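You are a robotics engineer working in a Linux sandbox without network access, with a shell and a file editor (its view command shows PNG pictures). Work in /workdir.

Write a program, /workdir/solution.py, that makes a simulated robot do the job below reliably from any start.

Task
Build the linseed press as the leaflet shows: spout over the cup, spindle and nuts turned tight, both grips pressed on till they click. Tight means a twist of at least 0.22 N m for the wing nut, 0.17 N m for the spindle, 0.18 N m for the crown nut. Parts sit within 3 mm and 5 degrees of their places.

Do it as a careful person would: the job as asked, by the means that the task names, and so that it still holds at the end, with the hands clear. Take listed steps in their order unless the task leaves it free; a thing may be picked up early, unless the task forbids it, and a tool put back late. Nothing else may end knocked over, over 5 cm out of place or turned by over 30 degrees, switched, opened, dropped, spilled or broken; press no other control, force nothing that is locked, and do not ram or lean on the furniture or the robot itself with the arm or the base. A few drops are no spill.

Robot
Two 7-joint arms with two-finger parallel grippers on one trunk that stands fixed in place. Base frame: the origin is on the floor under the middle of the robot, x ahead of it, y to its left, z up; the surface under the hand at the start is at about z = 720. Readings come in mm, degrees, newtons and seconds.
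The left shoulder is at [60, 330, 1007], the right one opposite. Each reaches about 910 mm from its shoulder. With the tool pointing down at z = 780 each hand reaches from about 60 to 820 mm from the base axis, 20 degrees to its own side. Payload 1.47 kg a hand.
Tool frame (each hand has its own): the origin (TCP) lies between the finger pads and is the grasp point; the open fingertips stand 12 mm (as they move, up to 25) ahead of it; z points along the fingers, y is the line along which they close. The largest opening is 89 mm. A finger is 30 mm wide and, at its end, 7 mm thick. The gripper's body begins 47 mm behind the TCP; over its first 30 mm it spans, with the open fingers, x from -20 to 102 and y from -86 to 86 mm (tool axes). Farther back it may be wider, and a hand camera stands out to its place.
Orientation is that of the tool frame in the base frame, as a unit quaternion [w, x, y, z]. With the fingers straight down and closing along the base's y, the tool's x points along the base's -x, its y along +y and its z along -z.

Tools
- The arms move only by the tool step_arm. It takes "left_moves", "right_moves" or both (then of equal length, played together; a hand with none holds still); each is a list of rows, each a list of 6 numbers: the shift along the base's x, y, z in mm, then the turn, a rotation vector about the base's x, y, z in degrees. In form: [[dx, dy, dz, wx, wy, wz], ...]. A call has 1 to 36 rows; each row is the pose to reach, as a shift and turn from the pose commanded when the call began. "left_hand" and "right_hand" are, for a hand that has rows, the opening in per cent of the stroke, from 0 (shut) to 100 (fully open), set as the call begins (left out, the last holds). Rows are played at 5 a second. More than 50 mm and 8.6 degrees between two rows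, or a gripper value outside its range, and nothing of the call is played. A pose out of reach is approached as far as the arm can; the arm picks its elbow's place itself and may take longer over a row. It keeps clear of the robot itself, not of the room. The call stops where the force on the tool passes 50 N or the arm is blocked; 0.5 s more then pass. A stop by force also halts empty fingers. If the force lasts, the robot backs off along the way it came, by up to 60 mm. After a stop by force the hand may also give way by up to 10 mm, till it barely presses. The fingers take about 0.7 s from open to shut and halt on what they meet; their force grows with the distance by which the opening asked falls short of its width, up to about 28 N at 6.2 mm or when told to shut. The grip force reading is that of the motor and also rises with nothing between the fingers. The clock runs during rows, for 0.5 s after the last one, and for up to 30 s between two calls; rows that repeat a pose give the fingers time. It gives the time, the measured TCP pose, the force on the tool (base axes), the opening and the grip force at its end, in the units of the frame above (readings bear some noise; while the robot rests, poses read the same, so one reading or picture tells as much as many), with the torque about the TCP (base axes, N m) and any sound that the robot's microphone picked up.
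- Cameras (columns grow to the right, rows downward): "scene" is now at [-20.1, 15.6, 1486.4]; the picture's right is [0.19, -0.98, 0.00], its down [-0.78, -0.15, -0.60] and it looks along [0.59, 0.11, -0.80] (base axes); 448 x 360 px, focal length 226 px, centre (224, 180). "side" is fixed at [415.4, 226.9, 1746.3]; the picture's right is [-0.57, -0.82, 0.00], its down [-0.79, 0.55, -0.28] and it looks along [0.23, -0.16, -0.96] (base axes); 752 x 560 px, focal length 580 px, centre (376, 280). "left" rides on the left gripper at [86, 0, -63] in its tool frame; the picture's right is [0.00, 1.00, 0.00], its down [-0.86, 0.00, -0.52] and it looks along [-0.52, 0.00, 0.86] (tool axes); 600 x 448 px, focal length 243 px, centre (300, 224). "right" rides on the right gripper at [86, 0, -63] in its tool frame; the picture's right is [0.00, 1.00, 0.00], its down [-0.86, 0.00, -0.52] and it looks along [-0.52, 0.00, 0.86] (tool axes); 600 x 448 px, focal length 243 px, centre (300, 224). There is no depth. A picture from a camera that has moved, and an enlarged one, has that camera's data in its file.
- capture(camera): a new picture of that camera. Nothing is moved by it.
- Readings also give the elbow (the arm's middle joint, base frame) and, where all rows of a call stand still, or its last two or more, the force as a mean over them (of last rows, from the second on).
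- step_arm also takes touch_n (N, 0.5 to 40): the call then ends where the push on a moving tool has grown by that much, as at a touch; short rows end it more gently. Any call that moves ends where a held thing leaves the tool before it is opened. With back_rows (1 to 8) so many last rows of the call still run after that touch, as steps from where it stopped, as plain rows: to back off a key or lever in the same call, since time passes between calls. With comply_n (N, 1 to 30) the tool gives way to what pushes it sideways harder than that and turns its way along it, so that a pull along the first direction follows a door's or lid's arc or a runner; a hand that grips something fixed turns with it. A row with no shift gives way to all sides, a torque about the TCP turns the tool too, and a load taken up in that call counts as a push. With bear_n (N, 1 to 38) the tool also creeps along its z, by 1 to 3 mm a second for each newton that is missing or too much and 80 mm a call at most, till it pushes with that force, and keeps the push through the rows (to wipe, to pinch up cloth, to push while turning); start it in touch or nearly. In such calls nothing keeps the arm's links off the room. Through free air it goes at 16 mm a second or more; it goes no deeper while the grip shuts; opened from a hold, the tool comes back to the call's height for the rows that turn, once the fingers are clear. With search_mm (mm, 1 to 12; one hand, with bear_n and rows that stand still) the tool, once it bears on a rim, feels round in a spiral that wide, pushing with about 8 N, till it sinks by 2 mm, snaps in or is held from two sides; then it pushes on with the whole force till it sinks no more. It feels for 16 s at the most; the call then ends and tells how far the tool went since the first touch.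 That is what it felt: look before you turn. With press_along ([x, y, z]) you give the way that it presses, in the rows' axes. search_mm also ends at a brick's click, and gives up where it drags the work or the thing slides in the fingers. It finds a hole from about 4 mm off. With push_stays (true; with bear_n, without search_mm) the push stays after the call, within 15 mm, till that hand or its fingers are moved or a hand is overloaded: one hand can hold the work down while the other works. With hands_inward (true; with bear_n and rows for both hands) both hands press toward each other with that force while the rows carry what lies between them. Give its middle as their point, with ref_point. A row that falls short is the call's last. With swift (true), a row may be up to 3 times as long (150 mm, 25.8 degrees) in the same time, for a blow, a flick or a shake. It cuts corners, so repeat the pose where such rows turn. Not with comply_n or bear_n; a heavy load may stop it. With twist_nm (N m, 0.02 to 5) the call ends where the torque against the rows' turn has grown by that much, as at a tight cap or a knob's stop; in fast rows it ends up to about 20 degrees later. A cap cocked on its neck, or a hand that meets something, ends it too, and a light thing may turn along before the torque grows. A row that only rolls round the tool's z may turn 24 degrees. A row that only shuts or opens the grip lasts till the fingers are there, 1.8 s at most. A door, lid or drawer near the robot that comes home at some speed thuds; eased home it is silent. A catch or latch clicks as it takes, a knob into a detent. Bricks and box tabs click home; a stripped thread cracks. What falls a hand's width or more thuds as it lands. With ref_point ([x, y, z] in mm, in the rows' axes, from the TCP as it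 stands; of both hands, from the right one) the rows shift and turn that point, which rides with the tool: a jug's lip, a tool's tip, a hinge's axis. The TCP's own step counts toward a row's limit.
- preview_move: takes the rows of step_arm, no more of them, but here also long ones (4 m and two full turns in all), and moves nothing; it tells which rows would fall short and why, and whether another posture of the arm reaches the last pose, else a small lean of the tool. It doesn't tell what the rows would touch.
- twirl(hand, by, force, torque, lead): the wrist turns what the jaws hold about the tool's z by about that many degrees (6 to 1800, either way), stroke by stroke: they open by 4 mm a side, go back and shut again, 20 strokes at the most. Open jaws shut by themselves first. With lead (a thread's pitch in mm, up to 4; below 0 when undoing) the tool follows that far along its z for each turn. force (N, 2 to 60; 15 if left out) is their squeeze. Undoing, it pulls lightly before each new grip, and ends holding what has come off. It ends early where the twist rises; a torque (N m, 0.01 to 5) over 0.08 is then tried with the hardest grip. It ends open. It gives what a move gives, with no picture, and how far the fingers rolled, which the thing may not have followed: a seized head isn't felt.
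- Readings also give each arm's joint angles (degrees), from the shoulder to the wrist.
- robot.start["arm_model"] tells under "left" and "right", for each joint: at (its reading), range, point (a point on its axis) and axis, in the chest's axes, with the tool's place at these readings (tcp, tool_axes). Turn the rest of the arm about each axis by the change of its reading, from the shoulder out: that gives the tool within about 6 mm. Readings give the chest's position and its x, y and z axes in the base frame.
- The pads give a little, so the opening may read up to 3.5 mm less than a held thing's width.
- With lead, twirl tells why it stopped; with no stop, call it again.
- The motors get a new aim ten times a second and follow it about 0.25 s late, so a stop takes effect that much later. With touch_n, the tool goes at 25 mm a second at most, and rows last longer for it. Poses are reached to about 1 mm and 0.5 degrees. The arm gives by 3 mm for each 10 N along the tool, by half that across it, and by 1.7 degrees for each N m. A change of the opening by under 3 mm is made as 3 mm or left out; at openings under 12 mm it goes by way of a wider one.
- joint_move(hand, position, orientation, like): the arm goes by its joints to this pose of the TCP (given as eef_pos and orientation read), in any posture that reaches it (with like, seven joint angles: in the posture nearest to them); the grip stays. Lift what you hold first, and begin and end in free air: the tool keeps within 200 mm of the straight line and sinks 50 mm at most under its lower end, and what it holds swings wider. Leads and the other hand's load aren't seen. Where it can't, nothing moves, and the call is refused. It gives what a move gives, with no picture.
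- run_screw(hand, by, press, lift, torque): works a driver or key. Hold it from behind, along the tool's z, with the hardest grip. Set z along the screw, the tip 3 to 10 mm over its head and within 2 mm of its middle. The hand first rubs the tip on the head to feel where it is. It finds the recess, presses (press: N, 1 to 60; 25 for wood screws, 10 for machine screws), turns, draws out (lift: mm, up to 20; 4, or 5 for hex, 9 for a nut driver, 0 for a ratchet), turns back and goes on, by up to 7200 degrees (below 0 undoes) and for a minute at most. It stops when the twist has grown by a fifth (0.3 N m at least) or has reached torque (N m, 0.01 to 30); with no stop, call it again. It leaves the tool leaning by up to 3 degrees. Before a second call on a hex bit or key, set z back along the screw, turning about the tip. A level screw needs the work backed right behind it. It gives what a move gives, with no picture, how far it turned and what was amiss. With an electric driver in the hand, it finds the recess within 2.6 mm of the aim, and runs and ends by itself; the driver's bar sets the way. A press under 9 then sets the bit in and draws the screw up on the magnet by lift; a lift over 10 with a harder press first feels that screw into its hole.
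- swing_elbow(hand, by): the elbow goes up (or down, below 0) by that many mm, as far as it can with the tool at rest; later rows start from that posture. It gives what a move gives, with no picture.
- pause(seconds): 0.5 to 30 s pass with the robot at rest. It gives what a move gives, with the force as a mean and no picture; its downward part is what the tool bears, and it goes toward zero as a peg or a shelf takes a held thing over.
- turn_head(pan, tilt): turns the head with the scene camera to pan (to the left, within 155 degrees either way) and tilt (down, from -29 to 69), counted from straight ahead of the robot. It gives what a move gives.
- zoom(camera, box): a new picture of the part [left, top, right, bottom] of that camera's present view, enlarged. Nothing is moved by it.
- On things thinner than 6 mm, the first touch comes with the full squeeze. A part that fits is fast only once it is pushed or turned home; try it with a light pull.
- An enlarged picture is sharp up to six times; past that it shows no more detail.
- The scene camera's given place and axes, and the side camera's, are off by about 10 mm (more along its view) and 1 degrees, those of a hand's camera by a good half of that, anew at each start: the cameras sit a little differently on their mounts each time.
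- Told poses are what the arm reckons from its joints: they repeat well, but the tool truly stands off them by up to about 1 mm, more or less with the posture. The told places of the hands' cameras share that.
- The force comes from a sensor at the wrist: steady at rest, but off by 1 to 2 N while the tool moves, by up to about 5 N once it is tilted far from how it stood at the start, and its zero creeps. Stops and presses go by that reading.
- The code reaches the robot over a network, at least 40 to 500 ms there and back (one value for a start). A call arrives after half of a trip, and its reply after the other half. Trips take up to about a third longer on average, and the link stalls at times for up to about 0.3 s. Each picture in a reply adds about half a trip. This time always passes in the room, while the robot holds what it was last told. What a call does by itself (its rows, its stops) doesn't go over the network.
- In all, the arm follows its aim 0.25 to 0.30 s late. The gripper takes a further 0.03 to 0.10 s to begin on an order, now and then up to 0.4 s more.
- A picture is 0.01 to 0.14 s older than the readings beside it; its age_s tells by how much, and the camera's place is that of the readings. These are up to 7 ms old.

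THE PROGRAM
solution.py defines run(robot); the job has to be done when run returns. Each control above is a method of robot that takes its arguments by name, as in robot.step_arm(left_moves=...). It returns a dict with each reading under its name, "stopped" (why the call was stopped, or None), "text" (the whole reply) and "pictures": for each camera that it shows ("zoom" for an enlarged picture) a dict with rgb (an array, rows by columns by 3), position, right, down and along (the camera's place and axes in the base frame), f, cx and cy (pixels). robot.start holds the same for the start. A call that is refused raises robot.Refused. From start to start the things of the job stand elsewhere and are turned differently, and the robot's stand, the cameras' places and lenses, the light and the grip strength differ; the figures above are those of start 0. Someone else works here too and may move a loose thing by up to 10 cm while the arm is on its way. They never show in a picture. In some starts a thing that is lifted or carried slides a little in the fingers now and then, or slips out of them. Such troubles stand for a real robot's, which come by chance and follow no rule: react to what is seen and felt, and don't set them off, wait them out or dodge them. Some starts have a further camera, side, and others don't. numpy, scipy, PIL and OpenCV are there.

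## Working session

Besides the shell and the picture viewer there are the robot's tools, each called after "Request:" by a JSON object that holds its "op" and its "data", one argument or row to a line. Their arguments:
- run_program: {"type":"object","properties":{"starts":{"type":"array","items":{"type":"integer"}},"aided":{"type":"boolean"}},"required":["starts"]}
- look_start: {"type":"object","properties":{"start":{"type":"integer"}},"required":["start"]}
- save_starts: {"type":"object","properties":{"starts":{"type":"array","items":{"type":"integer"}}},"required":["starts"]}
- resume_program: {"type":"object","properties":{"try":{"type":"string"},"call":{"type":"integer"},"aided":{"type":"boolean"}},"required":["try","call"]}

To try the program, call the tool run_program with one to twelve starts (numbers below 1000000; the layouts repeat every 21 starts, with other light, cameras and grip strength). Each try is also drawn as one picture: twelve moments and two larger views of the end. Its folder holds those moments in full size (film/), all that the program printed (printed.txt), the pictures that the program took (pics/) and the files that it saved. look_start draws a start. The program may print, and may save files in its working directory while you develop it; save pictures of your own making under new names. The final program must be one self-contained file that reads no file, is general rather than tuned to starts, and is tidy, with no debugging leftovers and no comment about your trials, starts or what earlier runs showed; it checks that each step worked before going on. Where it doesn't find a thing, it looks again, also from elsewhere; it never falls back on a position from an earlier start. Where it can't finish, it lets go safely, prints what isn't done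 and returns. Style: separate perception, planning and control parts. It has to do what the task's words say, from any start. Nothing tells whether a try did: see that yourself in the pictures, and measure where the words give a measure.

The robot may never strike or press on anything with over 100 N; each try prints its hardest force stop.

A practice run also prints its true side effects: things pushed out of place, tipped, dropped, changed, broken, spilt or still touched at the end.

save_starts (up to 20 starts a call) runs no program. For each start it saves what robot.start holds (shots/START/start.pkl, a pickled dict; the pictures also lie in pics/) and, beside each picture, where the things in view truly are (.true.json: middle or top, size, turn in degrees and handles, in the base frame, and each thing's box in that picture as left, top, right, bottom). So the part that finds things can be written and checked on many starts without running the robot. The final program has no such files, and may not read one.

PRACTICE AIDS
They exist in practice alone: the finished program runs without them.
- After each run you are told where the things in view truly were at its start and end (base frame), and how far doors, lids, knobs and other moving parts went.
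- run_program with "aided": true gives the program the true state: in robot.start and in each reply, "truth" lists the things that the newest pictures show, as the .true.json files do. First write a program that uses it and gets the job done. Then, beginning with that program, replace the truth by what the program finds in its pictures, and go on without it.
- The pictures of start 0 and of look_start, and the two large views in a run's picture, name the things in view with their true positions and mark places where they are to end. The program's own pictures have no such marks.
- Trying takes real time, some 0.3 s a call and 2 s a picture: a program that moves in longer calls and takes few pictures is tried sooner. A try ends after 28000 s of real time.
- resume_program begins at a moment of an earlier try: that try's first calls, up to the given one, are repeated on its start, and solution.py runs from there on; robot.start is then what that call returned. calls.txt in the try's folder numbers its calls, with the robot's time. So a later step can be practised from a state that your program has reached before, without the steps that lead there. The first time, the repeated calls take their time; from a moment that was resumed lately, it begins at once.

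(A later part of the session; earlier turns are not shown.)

Request:
{"op": "run_program", "data": {
  "starts": [1,2,4,5],
  "aided": true
}}

```text
start 1: the program ran to its end; ended at 252 s after 211 calls; force stops 0; side effects: lp seed broken; picture: runs/014_start1/film.png
truly, at the start (base frame, mm): press base middle [537.0, 45.0, 811.0], turned -90.0 degrees; catch cup middle [362.0, 160.0, 736.0], turned 12.0 degrees; drip pan middle [708.0, 242.0, 729.0], turned -80.0 degrees; drain plate middle [320.0, 56.0, 726.0], turned 164.0 degrees; cage ring middle [298.0, 271.0, 731.0], turned -78.0 degrees; cage ring middle [535.0, 227.0, 731.0], turned 134.0 degrees; cage ring middle [468.0, 320.0, 731.0], turned -9.0 degrees; linseed puck middle [774.0, -48.0, 732.0], turned -65.0 degrees; press piston middle [755.0, -270.0, 738.0], turned 156.0 degrees; crosshead middle [678.0, 50.0, 732.0], turned 102.0 degrees; pillar middle [685.0, -83.0, 794.0], turned -92.0 degrees; thick washer middle [516.0, -193.0, 723.0], turned -180.0 degrees; pillar middle [681.0, -203.0, 794.0], turned -92.0 degrees; thick washer middle [363.0, -100.0, 723.0], turned 84.0 degrees; turning bar middle [588.0, -163.0, 734.0], turned 75.0 degrees; wing nut middle [371.0, -248.0, 730.0], turned -30.0 degrees
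truly, at the end (base frame, mm): press base middle [537.0, 45.0, 811.0], turned -90.0 degrees; catch cup middle [483.0, 45.0, 751.0], turned 27.0 degrees; drip pan middle [550.0, 45.0, 781.0], turned -89.0 degrees; drain plate middle [562.0, 45.0, 782.0], turned 149.0 degrees; cage ring middle [562.0, 45.0, 787.0], turned -106.0 degrees; cage ring middle [535.0, 227.0, 731.0], turned 134.0 degrees; cage ring middle [468.0, 320.0, 731.0], turned -9.0 degrees; linseed puck middle [774.0, -47.0, 732.0], turned -65.0 degrees; press piston middle [755.0, -270.0, 738.0], turned 156.0 degrees; crosshead middle [678.0, 50.0, 732.0], turned 102.0 degrees; pillar middle [685.0, -83.0, 794.0], turned -92.0 degrees; thick washer middle [516.0, -193.0, 723.0], turned -180.0 degrees; pillar middle [681.0, -203.0, 794.0], turned -92.0 degrees; thick washer middle [363.0, -100.0, 723.0], turned 84.0 degrees; turning bar middle [588.0, -163.0, 734.0], turned 75.0 degrees; wing nut middle [371.0, -248.0, 730.0], turned -30.0 degrees
ine 1915, in _do2
    return _do(self, step, *a, **k)
  File "solution.py", line 1832, in do
    raise Trouble("gave up")
<run_path>.Trouble: gave up

built 4 calls 211 cpu 33

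start 2: the program ran to its end; ended at 344 s after 274 calls; force stops 0; side effects: lp seed broken; picture: runs/014_start2/film.png
truly, at the start (base frame, mm): press base middle [620.0, 23.0, 811.0], turned -88.0 degrees; catch cup middle [397.0, -22.0, 736.0], turned 139.0 degrees; drip pan middle [575.0, 204.0, 729.0], turned -125.0 degrees; drain plate middle [509.0, 385.0, 726.0], turned 171.0 degrees; cage ring middle [724.0, 203.0, 731.0], turned 148.0 degrees; cage ring middle [618.0, 345.0, 731.0], turned 165.0 degrees; cage ring middle [440.0, 156.0, 731.0], turned 53.0 degrees; linseed puck middle [771.0, 0.0, 732.0], turned 88.0 degrees; press piston middle [532.0, -167.0, 738.0], turned -97.0 degrees; crosshead middle [616.0, -233.0, 732.0], turned -95.0 degrees; pillar middle [709.0, -139.0, 794.0], turned -89.0 degrees; thick washer middle [519.0, -260.0, 723.0], turned -101.0 degrees; pillar middle [711.0, -259.0, 794.0], turned -89.0 degrees; thick washer middle [427.0, -154.0, 723.0], turned -87.0 degrees; turning bar middle [867.0, -228.0, 734.0], turned -160.0 degrees; wing nut middle [306.0, -128.0, 730.0], turned -34.0 degrees
truly, at the end (base frame, mm): press base middle [620.0, 23.0, 811.0], turned -88.0 degrees; catch cup middle [566.0, 21.0, 751.0], turned 111.0 degrees; drip pan middle [633.0, 23.0, 781.0], turned -88.0 degrees; drain plate middle [645.0, 24.0, 782.0], turned 17.0 degrees; cage ring middle [724.0, 203.0, 731.0], turned 148.0 degrees; cage ring middle [645.0, 25.0, 787.0], turned 108.0 degrees; cage ring middle [440.0, 156.0, 731.0], turned 53.0 degrees; linseed puck middle [770.0, 5.0, 732.0], turned 86.0 degrees; press piston middle [532.0, -167.0, 738.0], turned -97.0 degrees; crosshead middle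 [616.0, -233.0, 732.0], turned -95.0 degrees; pillar middle [709.0, -139.0, 794.0], turned -89.0 degrees; thick washer middle [519.0, -260.0, 723.0], turned -101.0 degrees; pillar middle [711.0, -259.0, 794.0], turned -89.0 degrees; thick washer middle [427.0, -154.0, 723.0], turned -87.0 degrees; turning bar middle [867.0, -228.0, 734.0], turned -160.0 degrees; wing nut middle [306.0, -128.0, 730.0], turned -34.0 degrees
ine 1915, in _do2
    return _do(self, step, *a, **k)
  File "solution.py", line 1832, in do
    raise Trouble("gave up")
<run_path>.Trouble: gave up

built 4 calls 274 cpu 38

start 4: the program ran to its end; ended at 206 s after 147 calls; force stops 0; side effects: none; picture: runs/014_start4/film.png
truly, at the start (base frame, mm): press base middle [537.0, -55.0, 811.0], turned -90.0 degrees; catch cup middle [335.0, 260.0, 736.0], turned -119.0 degrees; drip pan middle [701.0, 10.0, 729.0], turned 96.0 degrees; drain plate middle [252.0, 193.0, 726.0], turned -63.0 degrees; cage ring middle [463.0, 167.0, 731.0], turned 78.0 degrees; cage ring middle [340.0, 108.0, 731.0], turned -49.0 degrees; cage ring middle [639.0, 122.0, 731.0], turned -72.0 degrees; linseed puck middle [728.0, 188.0, 732.0], turned 170.0 degrees; press piston middle [398.0, -70.0, 738.0], turned 136.0 degrees; crosshead middle [354.0, -199.0, 732.0], turned -104.0 degrees; pillar middle [684.0, -221.0, 794.0], turned -93.0 degrees; thick washer middle [536.0, -338.0, 723.0], turned -82.0 degrees; pillar middle [677.0, -341.0, 794.0], turned -93.0 degrees; thick washer middle [686.0, -88.0, 723.0], turned -127.0 degrees; turning bar middle [477.0, -246.0, 734.0], turned 30.0 degrees; wing nut middle [418.0, -321.0, 730.0], turned 12.0 degrees
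truly, at the end (base frame, mm): press base middle [537.0, -55.0, 811.0], turned -90.0 degrees; catch cup middle [483.0, -55.0, 751.0], turned -118.0 degrees; drip pan middle [311.0, 300.0, 729.0], turned 90.0 degrees; drain plate middle [252.0, 193.0, 726.0], turned -63.0 degrees; cage ring middle [463.0, 167.0, 731.0], turned 78.0 degrees; cage ring middle [340.0, 108.0, 731.0], turned -49.0 degrees; cage ring middle [639.0, 122.0, 731.0], turned -72.0 degrees; linseed puck middle [728.0, 188.0, 732.0], turned 170.0 degrees; press piston middle [398.0, -70.0, 738.0], turned 136.0 degrees; crosshead middle [354.0, -199.0, 732.0], turned -104.0 degrees; pillar middle [684.0, -221.0, 794.0], turned -93.0 degrees; thick washer middle [536.0, -338.0, 723.0], turned -82.0 degrees; pillar middle [677.0, -341.0, 794.0], turned -93.0 degrees; thick washer middle [686.0, -88.0, 723.0], turned -127.0 degrees; turning bar middle [477.0, -246.0, 734.0], turned 30.0 degrees; wing nut middle [418.0, -321.0, 730.0], turned 12.0 degrees
ine 1915, in _do2
    return _do(self, step, *a, **k)
  File "solution.py", line 1832, in do
    raise Trouble("gave up")
<run_path>.Trouble: gave up

built 1 calls 147 cpu 31

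start 5: the program ran to its end; ended at 594 s after 325 calls; force stops 0; side effects: none; picture: runs/014_start5/film.png
truly, at the start (base frame, mm): press base middle [569.0, 43.0, 811.0], turned -91.0 degrees; catch cup middle [450.0, 272.0, 736.0], turned -147.0 degrees; drip pan middle [741.0, 189.0, 729.0], turned 174.0 degrees; drain plate middle [700.0, 390.0, 726.0], turned -176.0 degrees; cage ring middle [326.0, 230.0, 731.0], turned 92.0 degrees; cage ring middle [614.0, 244.0, 731.0], turned 67.0 degrees; cage ring middle [665.0, 467.0, 731.0], turned 167.0 degrees; linseed puck middle [517.0, 191.0, 732.0], turned 81.0 degrees; press piston middle [379.0, -215.0, 738.0], turned 125.0 degrees; crosshead middle [594.0, -212.0, 732.0], turned -50.0 degrees; pillar middle [710.0, -129.0, 794.0], turned -82.0 degrees; thick washer middle [648.0, -107.0, 723.0], turned 63.0 degrees; pillar middle [727.0, -247.0, 794.0], turned -82.0 degrees; thick washer middle [447.0, -99.0, 723.0], turned 20.0 degrees; turning bar middle [451.0, 26.0, 734.0], turned 90.0 degrees; wing nut middle [459.0, -199.0, 730.0], turned 141.0 degrees
truly, at the end (base frame, mm): press base middle [569.0, 43.0, 811.0], turned -91.0 degrees; catch cup middle [515.0, 44.0, 751.0], turned -149.0 degrees; drip pan middle [582.0, 42.0, 781.0], turned -91.0 degrees; drain plate middle [594.0, 43.0, 782.0], turned 165.0 degrees; cage ring middle [594.0, 44.0, 787.0], turned 49.0 degrees; cage ring middle [594.0, 44.0, 823.0], turned 36.0 degrees; cage ring middle [594.0, 44.0, 805.0], turned 89.0 degrees; linseed puck middle [593.0, 44.0, 800.0], turned 69.0 degrees; press piston middle [594.0, 44.0, 830.0], turned 155.0 degrees; crosshead middle [593.0, 42.0, 872.0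], turned 89.0 degrees; pillar middle [595.0, 110.0, 797.0], turned -48.0 degrees; thick washer middle [591.0, -26.0, 881.0], turned 74.0 degrees; pillar middle [591.0, -26.0, 797.0], turned -46.0 degrees; thick washer middle [596.0, 111.0, 881.0], turned 47.0 degrees; turning bar middle [451.0, 26.0, 734.0], turned 90.0 degrees; wing nut middle [459.0, -199.0, 730.0], turned 141.0 degrees
built 13 calls 325 cpu 33
```

```bash
cd /workdir && ./lg 014_start1 | awk '/STEP 4/{p=1} p' | head -16; echo; ./lg 014_start2 | awk '/STEP 4/{p=1} p' | head -12; echo;  ./lg 014_start5 | awk '/STEP 4/{p=1} p' | head -22; echo; ./lg 014_start4 | awk '/STEP 1/{p=1} p' | grep -E "PLAN|TROUBLE|STOP|FIT" | head -12
```

```text
[127] =========== STEP 4 puck cpu 23
[127] PLAN puck 1.1s ('right' 17.6 'lean' 20 20 'tcp' array([9.61 0.  35.05]) 'from' array([773.08 -48.14 723.31]) 'to' array([562.14 44.23 789.61]) 58.0 54.0)
[128] 161.2 s l 3x[0. 0. 90.] -> [561.6 44.4 930.1] F [-0.2 -0.3 -0.4] w 70.0 
[129] 163.4 J l {'position': [337.7 480.0 1083.5]} -> [337.2 479.9 1083.2] F [0.1 -0.3 -0.1] w 70.4 [-36 -45 0 140 12 71 -38] 
[130] 164.6 s l 3x[0. 0. 0.] -> [338.1 479.6 1083.4] F [0.0 -0.2 -0.1] w 70.4 
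[131] 165.8 s r 1x[0. 0. 0.] {'right_hand': 100.0} -> [337.4 -480.1 1083.6] F [0.0 -0.1 0.3] w 88.7 
[132] 168.8 J r {'position': [741.6 -52.8 903.4]} -> [741.4 -52.2 903.7] F [-0.1 0.4 1.0] w 88.7 [28 52 -2 55 -17 64 63] 
[133] 170.6 s r 6x[23.16 9.42 -90.] -> [764.9 -42.9 814.0] F [0.1 0.4 0.5] w 88.7 
[134] FIT look_at locate puck 0.67 n=397 at [773.98 -46.92 721.71] d [0.9 1.22 -1.6] w [0. 0. 0.]
[135] 172.2 s r 1x[0.9 1.22 -18.31] {'right_hand': 65.3} -> [765.5 -42.4 795.0] F [-0.2 0.4 0.7] w 58.0 
[136] 174.8 s r 10x[0. 0. -40.] {'touch_n': 5} -> [765.8 -42.4 755.5] F [-0.1 0.4 0.7] w 58.0 
[137] 176.5 s r 1x[0. 0. 0.] {'right_hand': 0.0} -> [766.0 -42.0 756.0] F [-0.1 0.5 2.7] w 34.9 
[138] 177.5 s r 1x[0. 0. 0.] {'right_hand': 65.3} -> [765.9 -42.2 754.8] F [-0.2 0.4 0.9] w 57.6 
[138] TROUBLE the puck is not properly between the fingers
[138] PLAN puck 1.0s ('right' 16.3 'lean' 20 20 'tcp' array([9.61 0.  35.05]) 'from' array([773.98 -46.92 720.]) 'to' array([562.14 44.23 789.61]) 58.0 54.0)
[139] 179.7 s r 1x[0. 0. 0.] {'right_hand': 100.0} -> [766.0 -42.2 755.0] F [-0.2 0.4 1.0] w 88.7 

[211] =========== STEP 4 puck cpu 31
[211] PLAN puck 1.2s ('right' 11.5 'lean' 20 20 'tcp' array([9.61 0.  35.05]) 'from' array([770.91 0.42 723.66]) 'to' array([645.01 23.73 789.94]) 58.0 54.0)
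[212] 267.3 s l 3x[0. 0. 90.] -> [644.3 23.5 929.7] F [0.0 0.3 -0.5] w 70.5 
[213] 269.9 J l {'position': [337.7 480.0 1083.5]} -> [337.0 480.6 1083.0] F [0.6 1.1 -0.5] M [-0.15 0.07 -0.04] w 70.5 [-36 -45 0 140 11 71 -39] 
[214] 271.1 s l 3x[0. 0. 0.] -> [337.4 480.1 1083.5] F [0.6 1.2 -0.8] M [-0.17 0.06 -0.05] w 70.5 
[215] 272.4 s r 1x[0. 0. 0.] {'right_hand': 100.0} -> [337.8 -479.7 1083.4] F [-0.8 -0.7 0.1] M [0.1 -0.11 0.04] w 88.4 
[216] 276.0 J r {'position': [762.6 -4.4 843.7]} -> [762.5 -4.9 844.1] F [-1.0 -0.2 -0.5] M [0.04 -0.16 -0.01] w 88.4 [24 57 1 58 1 45 -6] 
[217] 278.4 s r 4x[0. 0. -30.] -> [763.1 -5.0 814.4] F [-0.8 0.0 -0.5] w 88.4 
[218] FIT look_at locate puck 0.66 n=397 at [770.9 0.44 721.46] d [-0.01 0.02 -2.2] w [0. 0. 0.]
[219] 279.7 s r 1x[-0.01 0.02 -18.66] {'right_hand': 65.3} -> [762.5 -4.6 795.1] F [-0.7 -0.3 -0.8] M [0.08 -0.13 0.01] w 57.7 
[220] 282.2 s r 9x[0. -0. -40.] {'touch_n': 5} -> [762.6 -4.6 754.9] F [-0.7 -0.2 -0.6] w 57.7 
[221] 284.0 s r 1x[0. 0. 0.] {'right_hand': 0.0} -> [762.8 -4.5 755.8] F [-1.3 -0.5 1.5] w 34.3 

[125] =========== STEP 4 puck cpu 23
[125] PLAN puck 0.8s ('right' 5.2 'lean' 0 0 'tcp' array([0.  0.  34.22]) 'from' array([517.85 191.01 720.86]) 'to' array([594.71 42.42 789.92]) 58.0 54.0)
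[126] 196.6 s r 1x[0. 0. 0.] {'right_hand': 100.0} -> [594.9 42.3 840.7] F [-0.2 -0.2 0.0] w 88.8 
[127] 198.2 s r 3x[0. 0. 89.33] -> [594.4 42.2 929.5] F [-0.1 -0.1 -0.5] w 88.8 
[128] 200.5 J r {'position': [517.9 191.0 930.1]} -> [518.6 190.3 930.4] F [0.1 0.0 0.0] w 88.8 [48 55 0 40 0 85 4] 
[129] 203.5 s r 7x[0. 0. -120.] -> [517.6 191.0 810.3] F [0.0 -0.3 0.1] w 88.8 
[130] FIT look_at locate puck 0.64 n=406 at [517.45 191.36 721.47] d [-0.4 0.35 0.61] w [0. 0. 0.]
[131] 205.6 s r 1x[-0.4 0.35 -15.86] {'right_hand': 65.3} -> [517.6 191.6 793.7] F [-0.1 -0.1 0.1] w 58.0 
[132] 208.4 s r 10x[0. -0. -40.] {'touch_n': 5} -> [517.4 191.2 753.8] F [-0.4 0.0 0.1] w 58.0 
[133] 210.3 s r 1x[0. 0. 0.] {'right_hand': 0.0} -> [517.6 191.2 754.6] F [-0.2 -0.2 0.5] w 37.6 
[134] 212.4 s r 6x[0. 0. 55.] -> [517.6 191.6 809.2] F [0.2 -0.1 -0.2] w 37.6 
[135] 214.4 s r 5x[-16.49 -18.79 150.] -> [501.0 172.7 958.6] F [0.2 -0.1 -0.1] w 37.6 
[136] 215.7 J r {'position': [594.7 42.4 959.2]} -> [594.3 42.8 959.0] F [-0.4 0.1 -0.6] w 37.6 [35 39 0 63 0 78 6] 
[137] 217.9 s r 7x[0. 0. -104.71] -> [594.3 42.0 854.0] F [0.2 -0.3 -0.2] w 37.6 
[138] FIT look_in_hand sight_in_hand puck 0.66 n=382 at [586.83 37.83 815.17] d [-6.72 -3.75 -4.27] w [-2.22 3.89 -0.]
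[139] FIT look_at_press refine base 0.80 n=516 at [593.83 42.66 720.55] d [-0.62 0.01 -0.17] w [0. 0. 0.33]
[140] FIT line_up refine ring 0.80 n=1148 at [594.71 42.67 778.18] d [0.61 0.09 0.43] w [0. 0. 0.]
[141] 221.4 s r 5x[4.88 2.93 -9.96 2.21 -3.9 0.] -> [599.3 45.1 845.2] F [-0.1 -0.2 -0.1] w 37.6 
[142] 224.1 s r 9x[0. 0. -13.] {'touch_n': 4} -> [600.0 45.7 832.0] F [0.2 0.0 1.4] w 37.6 
[143] 225.7 s r 4x[0. 0. -4.5] {'touch_n': 4} -> [600.0 45.7 831.9] F [-0.3 -0.2 1.1] w 37.6 [35 42 0 81 -1 53 7] STOP in row 4 (right hand): touch; the commanded pose now lies on the row's line as far along as the tool got 
[144] 233.0 s r 2x[0. 0. 0.] {'bear_n': 8 'search_mm': 3 'press_along': [0 0 -1]} -> [598.1 42.4 826.6] F [-0.1 0.0 0.7] w 37.2 [34 41 1 83 -1 52 6] STOP in row 2 (right hand): it sank and bears again or is held from two sides; the right tool went since the fi
[145] 234.2 s r 1x[0. 0. 0.] {'right_hand': 60.8} -> [598.2 42.5 826.5] F [0.1 0.2 0.0] w 54.0 

[64] PLAN pan 0.7s ('left' 7.7 'lean' 0 0 'tcp' array([0.  0.  19.55]) 'from' array([687.14 9.92 719.52]) 'to' array([562.06 -54.45 772.89]) 88.8 88.8)
[69] FIT look_at locate pan 0.16 n=765 at [675.58 8.81 722.53] d [-11.54 -1.32 3.01] w [0. 0. -0.98]
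[69] TROUBLE the pan is not where it was
[98] PLAN pan 0.0s None
[98] PLAN pan 1.0s ('left' 31.6 'lean' 30 60 'tcp' array([0.  3.12 -0.1]) 'from' array([695.94 60.17 739.28]) 'to' array([383.55 300.  785.8]) 88.8 88.8)
[103] FIT look_at locate pan 0.89 n=244 at [696.31 60.24 738.88] d [0.37 0.05 -0.4] w [-0. 0. -0.11]
[111] FIT look_in_hand sight_in_hand pan 0.67 n=241 at [381.38 300.2 811.99] d [-1.98 0.24 1.24] w [-0.05 1.27 -0.25]
[113] 167.7 s l 7x[-0. 0. -13.5] {'touch_n': 4} -> [388.5 300.2 791.8] F [-0.2 0.3 0.1] w 82.4 [2 39 1 102 2 98 3] STOP in row 6 (left hand): touch; the commanded pose now lies on the row's line as far along as the tool got 
[115] PLAN pan 0.1s None
[115] PLAN pan 0.5s ('left' 17.5 'lean' 0 0 'tcp' array([0.  1.55 9.8]) 'from' array([383.55 300.  785.8]) 'to' array([383.55 300.  785.8]) 88.8 88.8)
[119] FIT look_at locate pan 0.24 n=414 at [381.36 309.15 786.06] d [-1.98 11.04 0.26] w [-0. -0. -12.76]
[119] TROUBLE the pan is not where it was
```

```bash
cd /workdir && ls && wc -l src/*.py && cat mk && cat dev/hooks.py dev/run.py && cat lg
```

```text
dev
lg
mk
pics
runs
shots
solution.py
src
start0
  291 src/a_geometry.py
  173 src/b_parts.py
  241 src/c_edges.py
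  171 src/d_detect.py
  127 src/e_eyes.py
  148 src/f_planning.py
  161 src/g_grasps.py
   98 src/h_arms.py
  120 src/i_scene.py
   47 src/j_steps.py
  194 src/k_hands.py
   61 src/l_job.py
 1832 total
#!/bin/bash
# usage: mk '{"until":3}'  -> dev build;  mk final -> final build
cd /workdir
if [ "$1" = final ]; then cat src/*.py > solution.py; else echo "${1:-{\}}" > dev/cfg.json; cat src/*.py dev/hooks.py dev/run.py > solution.py; fi
python3 -m py_compile solution.py && rm -rf __pycache__


# ---------------- development hooks (not part of the final program) ----------------
import pickle, time, os, json, traceback, sys
np.set_printoptions(precision=2, suppress=True, linewidth=220)
_log = open("log.txt", "w", buffering=1)
CALLS = [0]
def LOG(*a):
    print(f"[{CALLS[0]}]", *a, file=_log)
class Spy:
    def __init__(s, robot, start=None):
        s._r = robot; s.start = start or robot.start; s.Refused = robot.Refused; s.truth = None; s.side = 'left'
    def __getattr__(s, name):
        f = getattr(s._r, name)
        def g(**k):
            CALLS[0] += 1
            try: r = f(**k)
            except s.Refused as e:
                LOG(name, 'REFUSED', e); raise
            if r.get('truth'): s.truth = r['truth']
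            if 't' in r and name not in ('zoom', 'capture'):
                h = k.get('hand') or ('left' if 'left_moves' in k else 'right' if 'right_moves' in k else s.side); s.side = h
                kk = {a: b for a, b in k.items() if not a.endswith('_moves') and a not in ('orientation', 'like', 'hand')}
                rows = k.get(h + '_moves')
                extra = [l for l in r['text'].split('\n') if not re.match(r'(t:|left_|right_|chest|head pan|truth|stopped|(left|right) joints allow)', l)]
                LOG(f"{r['t']:.1f}", name, h[0], f"{len(rows)}x{np.array(rows[-1])}" if rows else '', {a: (np.round(b, 1).tolist() if not isinstance(b, (str, bool)) else b) for a, b in kk.items()} or '',
                    '->', r[h + '_eef_pos'], 'F', r[h + '_contact_force'], *(('M', r[h + '_moment']) if norm(r[h + '_moment']) > .15 else ()), 'w', r[h + '_gripper_width'],
                    np.round(r[h + '_joint angles']).astype(int).tolist() if name == 'joint_move' or r['stopped'] else '', 'STOP ' + r['stopped'].replace('the commanded pose is now the measured one', '').replace('the force on the tool changed by as much as was asked', 'touch').replace('stopped ', '') if r['stopped'] else '', ' | '.join(extra)[:400])
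            return r
        return g
def DRAW(view, items, label='', gamma=.7):
    im = np.ascontiguousarray((255 * (view.rgb[..., ::-1] / 255.) ** gamma).astype(np.uint8))
    for shape, pose in items:
        o = Outline(view, shape, pose)
        if not len(o): continue
        for p, s in zip(o.pixels, o.agreement()):
            cv2.circle(im, tuple(np.round(p * 8).astype(int)), 7, (0, 255, 0) if s > .5 else (0, 0, 255), -1, cv2.LINE_AA, 3)
    cv2.putText(im, f"{CALLS[0]} {label}", (5, 18), 0, .55, (0, 255, 255), 2)
    os.makedirs('dbg', exist_ok=True)
    cv2.imwrite(f"dbg/{CALLS[0]:04d}_{label.split(':')[0].replace(' ', '_')}.jpg", im, [cv2.IMWRITE_JPEG_QUALITY, 88])
KIND = {k.name: k for k in KINDS}
def dump_scene(sc):
    return dict(base=sc.base.pose if sc.base else None, built=[(t.kind.name, t.pose) for t in sc.built], loose=[(t.kind.name, t.pose, t.score) for t in sc.loose], unknown=sc.unknown)
def load_scene(d):
    sc = Scene(); sc.base = Thing(BASE, d['base']); sc.built = [Thing(KIND[n], p) for n, p in d['built']]
    sc.loose = [Thing(KIND[n], p, s) for n, p, s in d['loose']]; sc.unknown = d['unknown']; return sc

def _wrap_fit(name):
    f = globals()[name]
    def g(views, shape, pose, *a, **k):
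        DEPTH[0] += 1
        try: fit = f(views, shape, pose, *a, **k)
        finally: DEPTH[0] -= 1
        caller = sys._getframe(1).f_code.co_name
        if not DEPTH[0] and caller not in ('sight', 'confirm', 'calibrate'):
            view = views[0] if isinstance(views, list) else views
            sh = shape.shape if isinstance(shape, Kind) else shape
            nm = next((k_.name for k_ in KINDS if k_.shape is sh), 'guide')
            p0 = pose @ a[0] if name == 'sight_in_hand' else (pose[0] if isinstance(pose, list) else pose)
            d = apply(fit.pose, sh.middle) - apply(p0, sh.middle); w = rotation_vector(fit.pose @ inverse(p0))
            LOG('  FIT', caller, name, nm, f'{fit.score:.2f} n={fit.points}', 'at', fit.pose[:3, 3], 'd', d, 'w', w)
            DRAW(view, [(sh, fit.pose)], f'{caller} {nm}: {fit.score:.2f}')
        return fit
    globals()[name] = g
DEPTH = [0]
for _n in ('refine', 'locate', 'sight_in_hand'): _wrap_fit(_n)
_plan = plan_transfer
def plan_transfer(kind, *a, **k):
    t = time.process_time(); p = _plan(kind, *a, **k)
    LOG('PLAN', kind.name, f'{time.process_time()-t:.1f}s', p and (p.side, round(float(p.cost), 1), 'lean', round(180 - lean(p.source @ p.grasp.pose)), round(180 - lean(p.target @ p.grasp.pose)), 'tcp', p.grasp.pose[:3, 3], 'from', p.source[:3, 3], 'to', p.target[:3, 3], float(p.pick_opening), float(p.release_opening)))
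    return p
_T = Trouble.__init__
def _ti(self, *a):
    LOG('TROUBLE', *a); _T(self, *a)
Trouble.__init__ = _ti
_do = Job.do
class Enough(BaseException): pass
def _do2(self, step, *a, **k):
    n = len(self.scene.built)
    pickle.dump(dict(scene=dump_scene(self.scene), mounts={s: a_.eye.mount for s, a_ in self.hands.arms.items()}, aims={s: a_.aim for s, a_ in self.hands.arms.items()}, start=ORIG[0], calls=CALLS[0], extra=getattr(self, 'extra', None)), open(f'ck_{CALLS[0]}.pkl', 'wb'))
    LOG('=========== STEP', n, step.kind.name, 'cpu %.0f' % time.process_time())
    if n >= CFG.get('until', 99): raise Enough()
    return _do(self, step, *a, **k)
Job.do = _do2
CFG = json.load(open('/workdir/dev/cfg.json')); ORIG = [None]
def run(robot):
    ck = pickle.load(open('/workdir/runs/' + CFG['resume'], 'rb')) if CFG.get('resume') else None
    now = robot.start
    ORIG[0] = ck['start'] if ck else dict(robot.start)
    spy = Spy(robot, ORIG[0]); job = Job(spy)
    try:
        if ck:
            CALLS[0] = ck['calls']; job.scene.__dict__.update(load_scene(ck['scene']).__dict__)
            for s, a in job.hands.arms.items(): a.eye.mount = ck['mounts'][s]
            CALLS[0] += 1; job.hands.arms['left'].link.readings = robot.pause(seconds=0.5)
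            for a in job.hands.arms.values(): a.aim = a.pose
            if 'aims' in ck:
                for s, a in job.hands.arms.items(): a.aim = ck['aims'][s]
        if CFG.get('script'): exec(open('/workdir/dev/' + CFG['script']).read(), dict(globals(), job=job, hands=job.hands, scene=job.scene, robot=spy))
        elif hasattr(job, 'run'): job.run()
        else:
            if not ck: job.hands.survey(first=True)
            for step in STEPS[len(job.scene.built):]: job.do(step)
    except Enough: pass
    except Exception:
        LOG(traceback.format_exc()); print(traceback.format_exc()[-150:])
    pickle.dump(dict(scene=dump_scene(job.scene), mounts={s: a_.eye.mount for s, a_ in job.hands.arms.items()}, start=ORIG[0], calls=CALLS[0]), open(f'ck_{CALLS[0]}.pkl', 'wb'))
    print('built', len(job.scene.built), 'calls', CALLS[0], 'cpu %.0f' % time.process_time())
#!/bin/bash
# usage: lg RUNDIR [from call] [to call]
awk -v a=${2:-0} -v b=${3:-99999} '{n=$1; gsub(/[\[\]]/,"",n); if (n+0>=a && n+0<=b || $1 !~ /^\[/) print}' /workdir/runs/$1/log.txt | sed -E 's/\[ +/[/g; s/ +\]/]/g; s/  +/ /g; s/, / /g; s/step_arm/s/; s/joint_move/J/; s/ -?0\. -?0\. -?0\.\]/]/; s/ q *$//; s/ q \| *$//' | cut -c1-${W:-260}
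```

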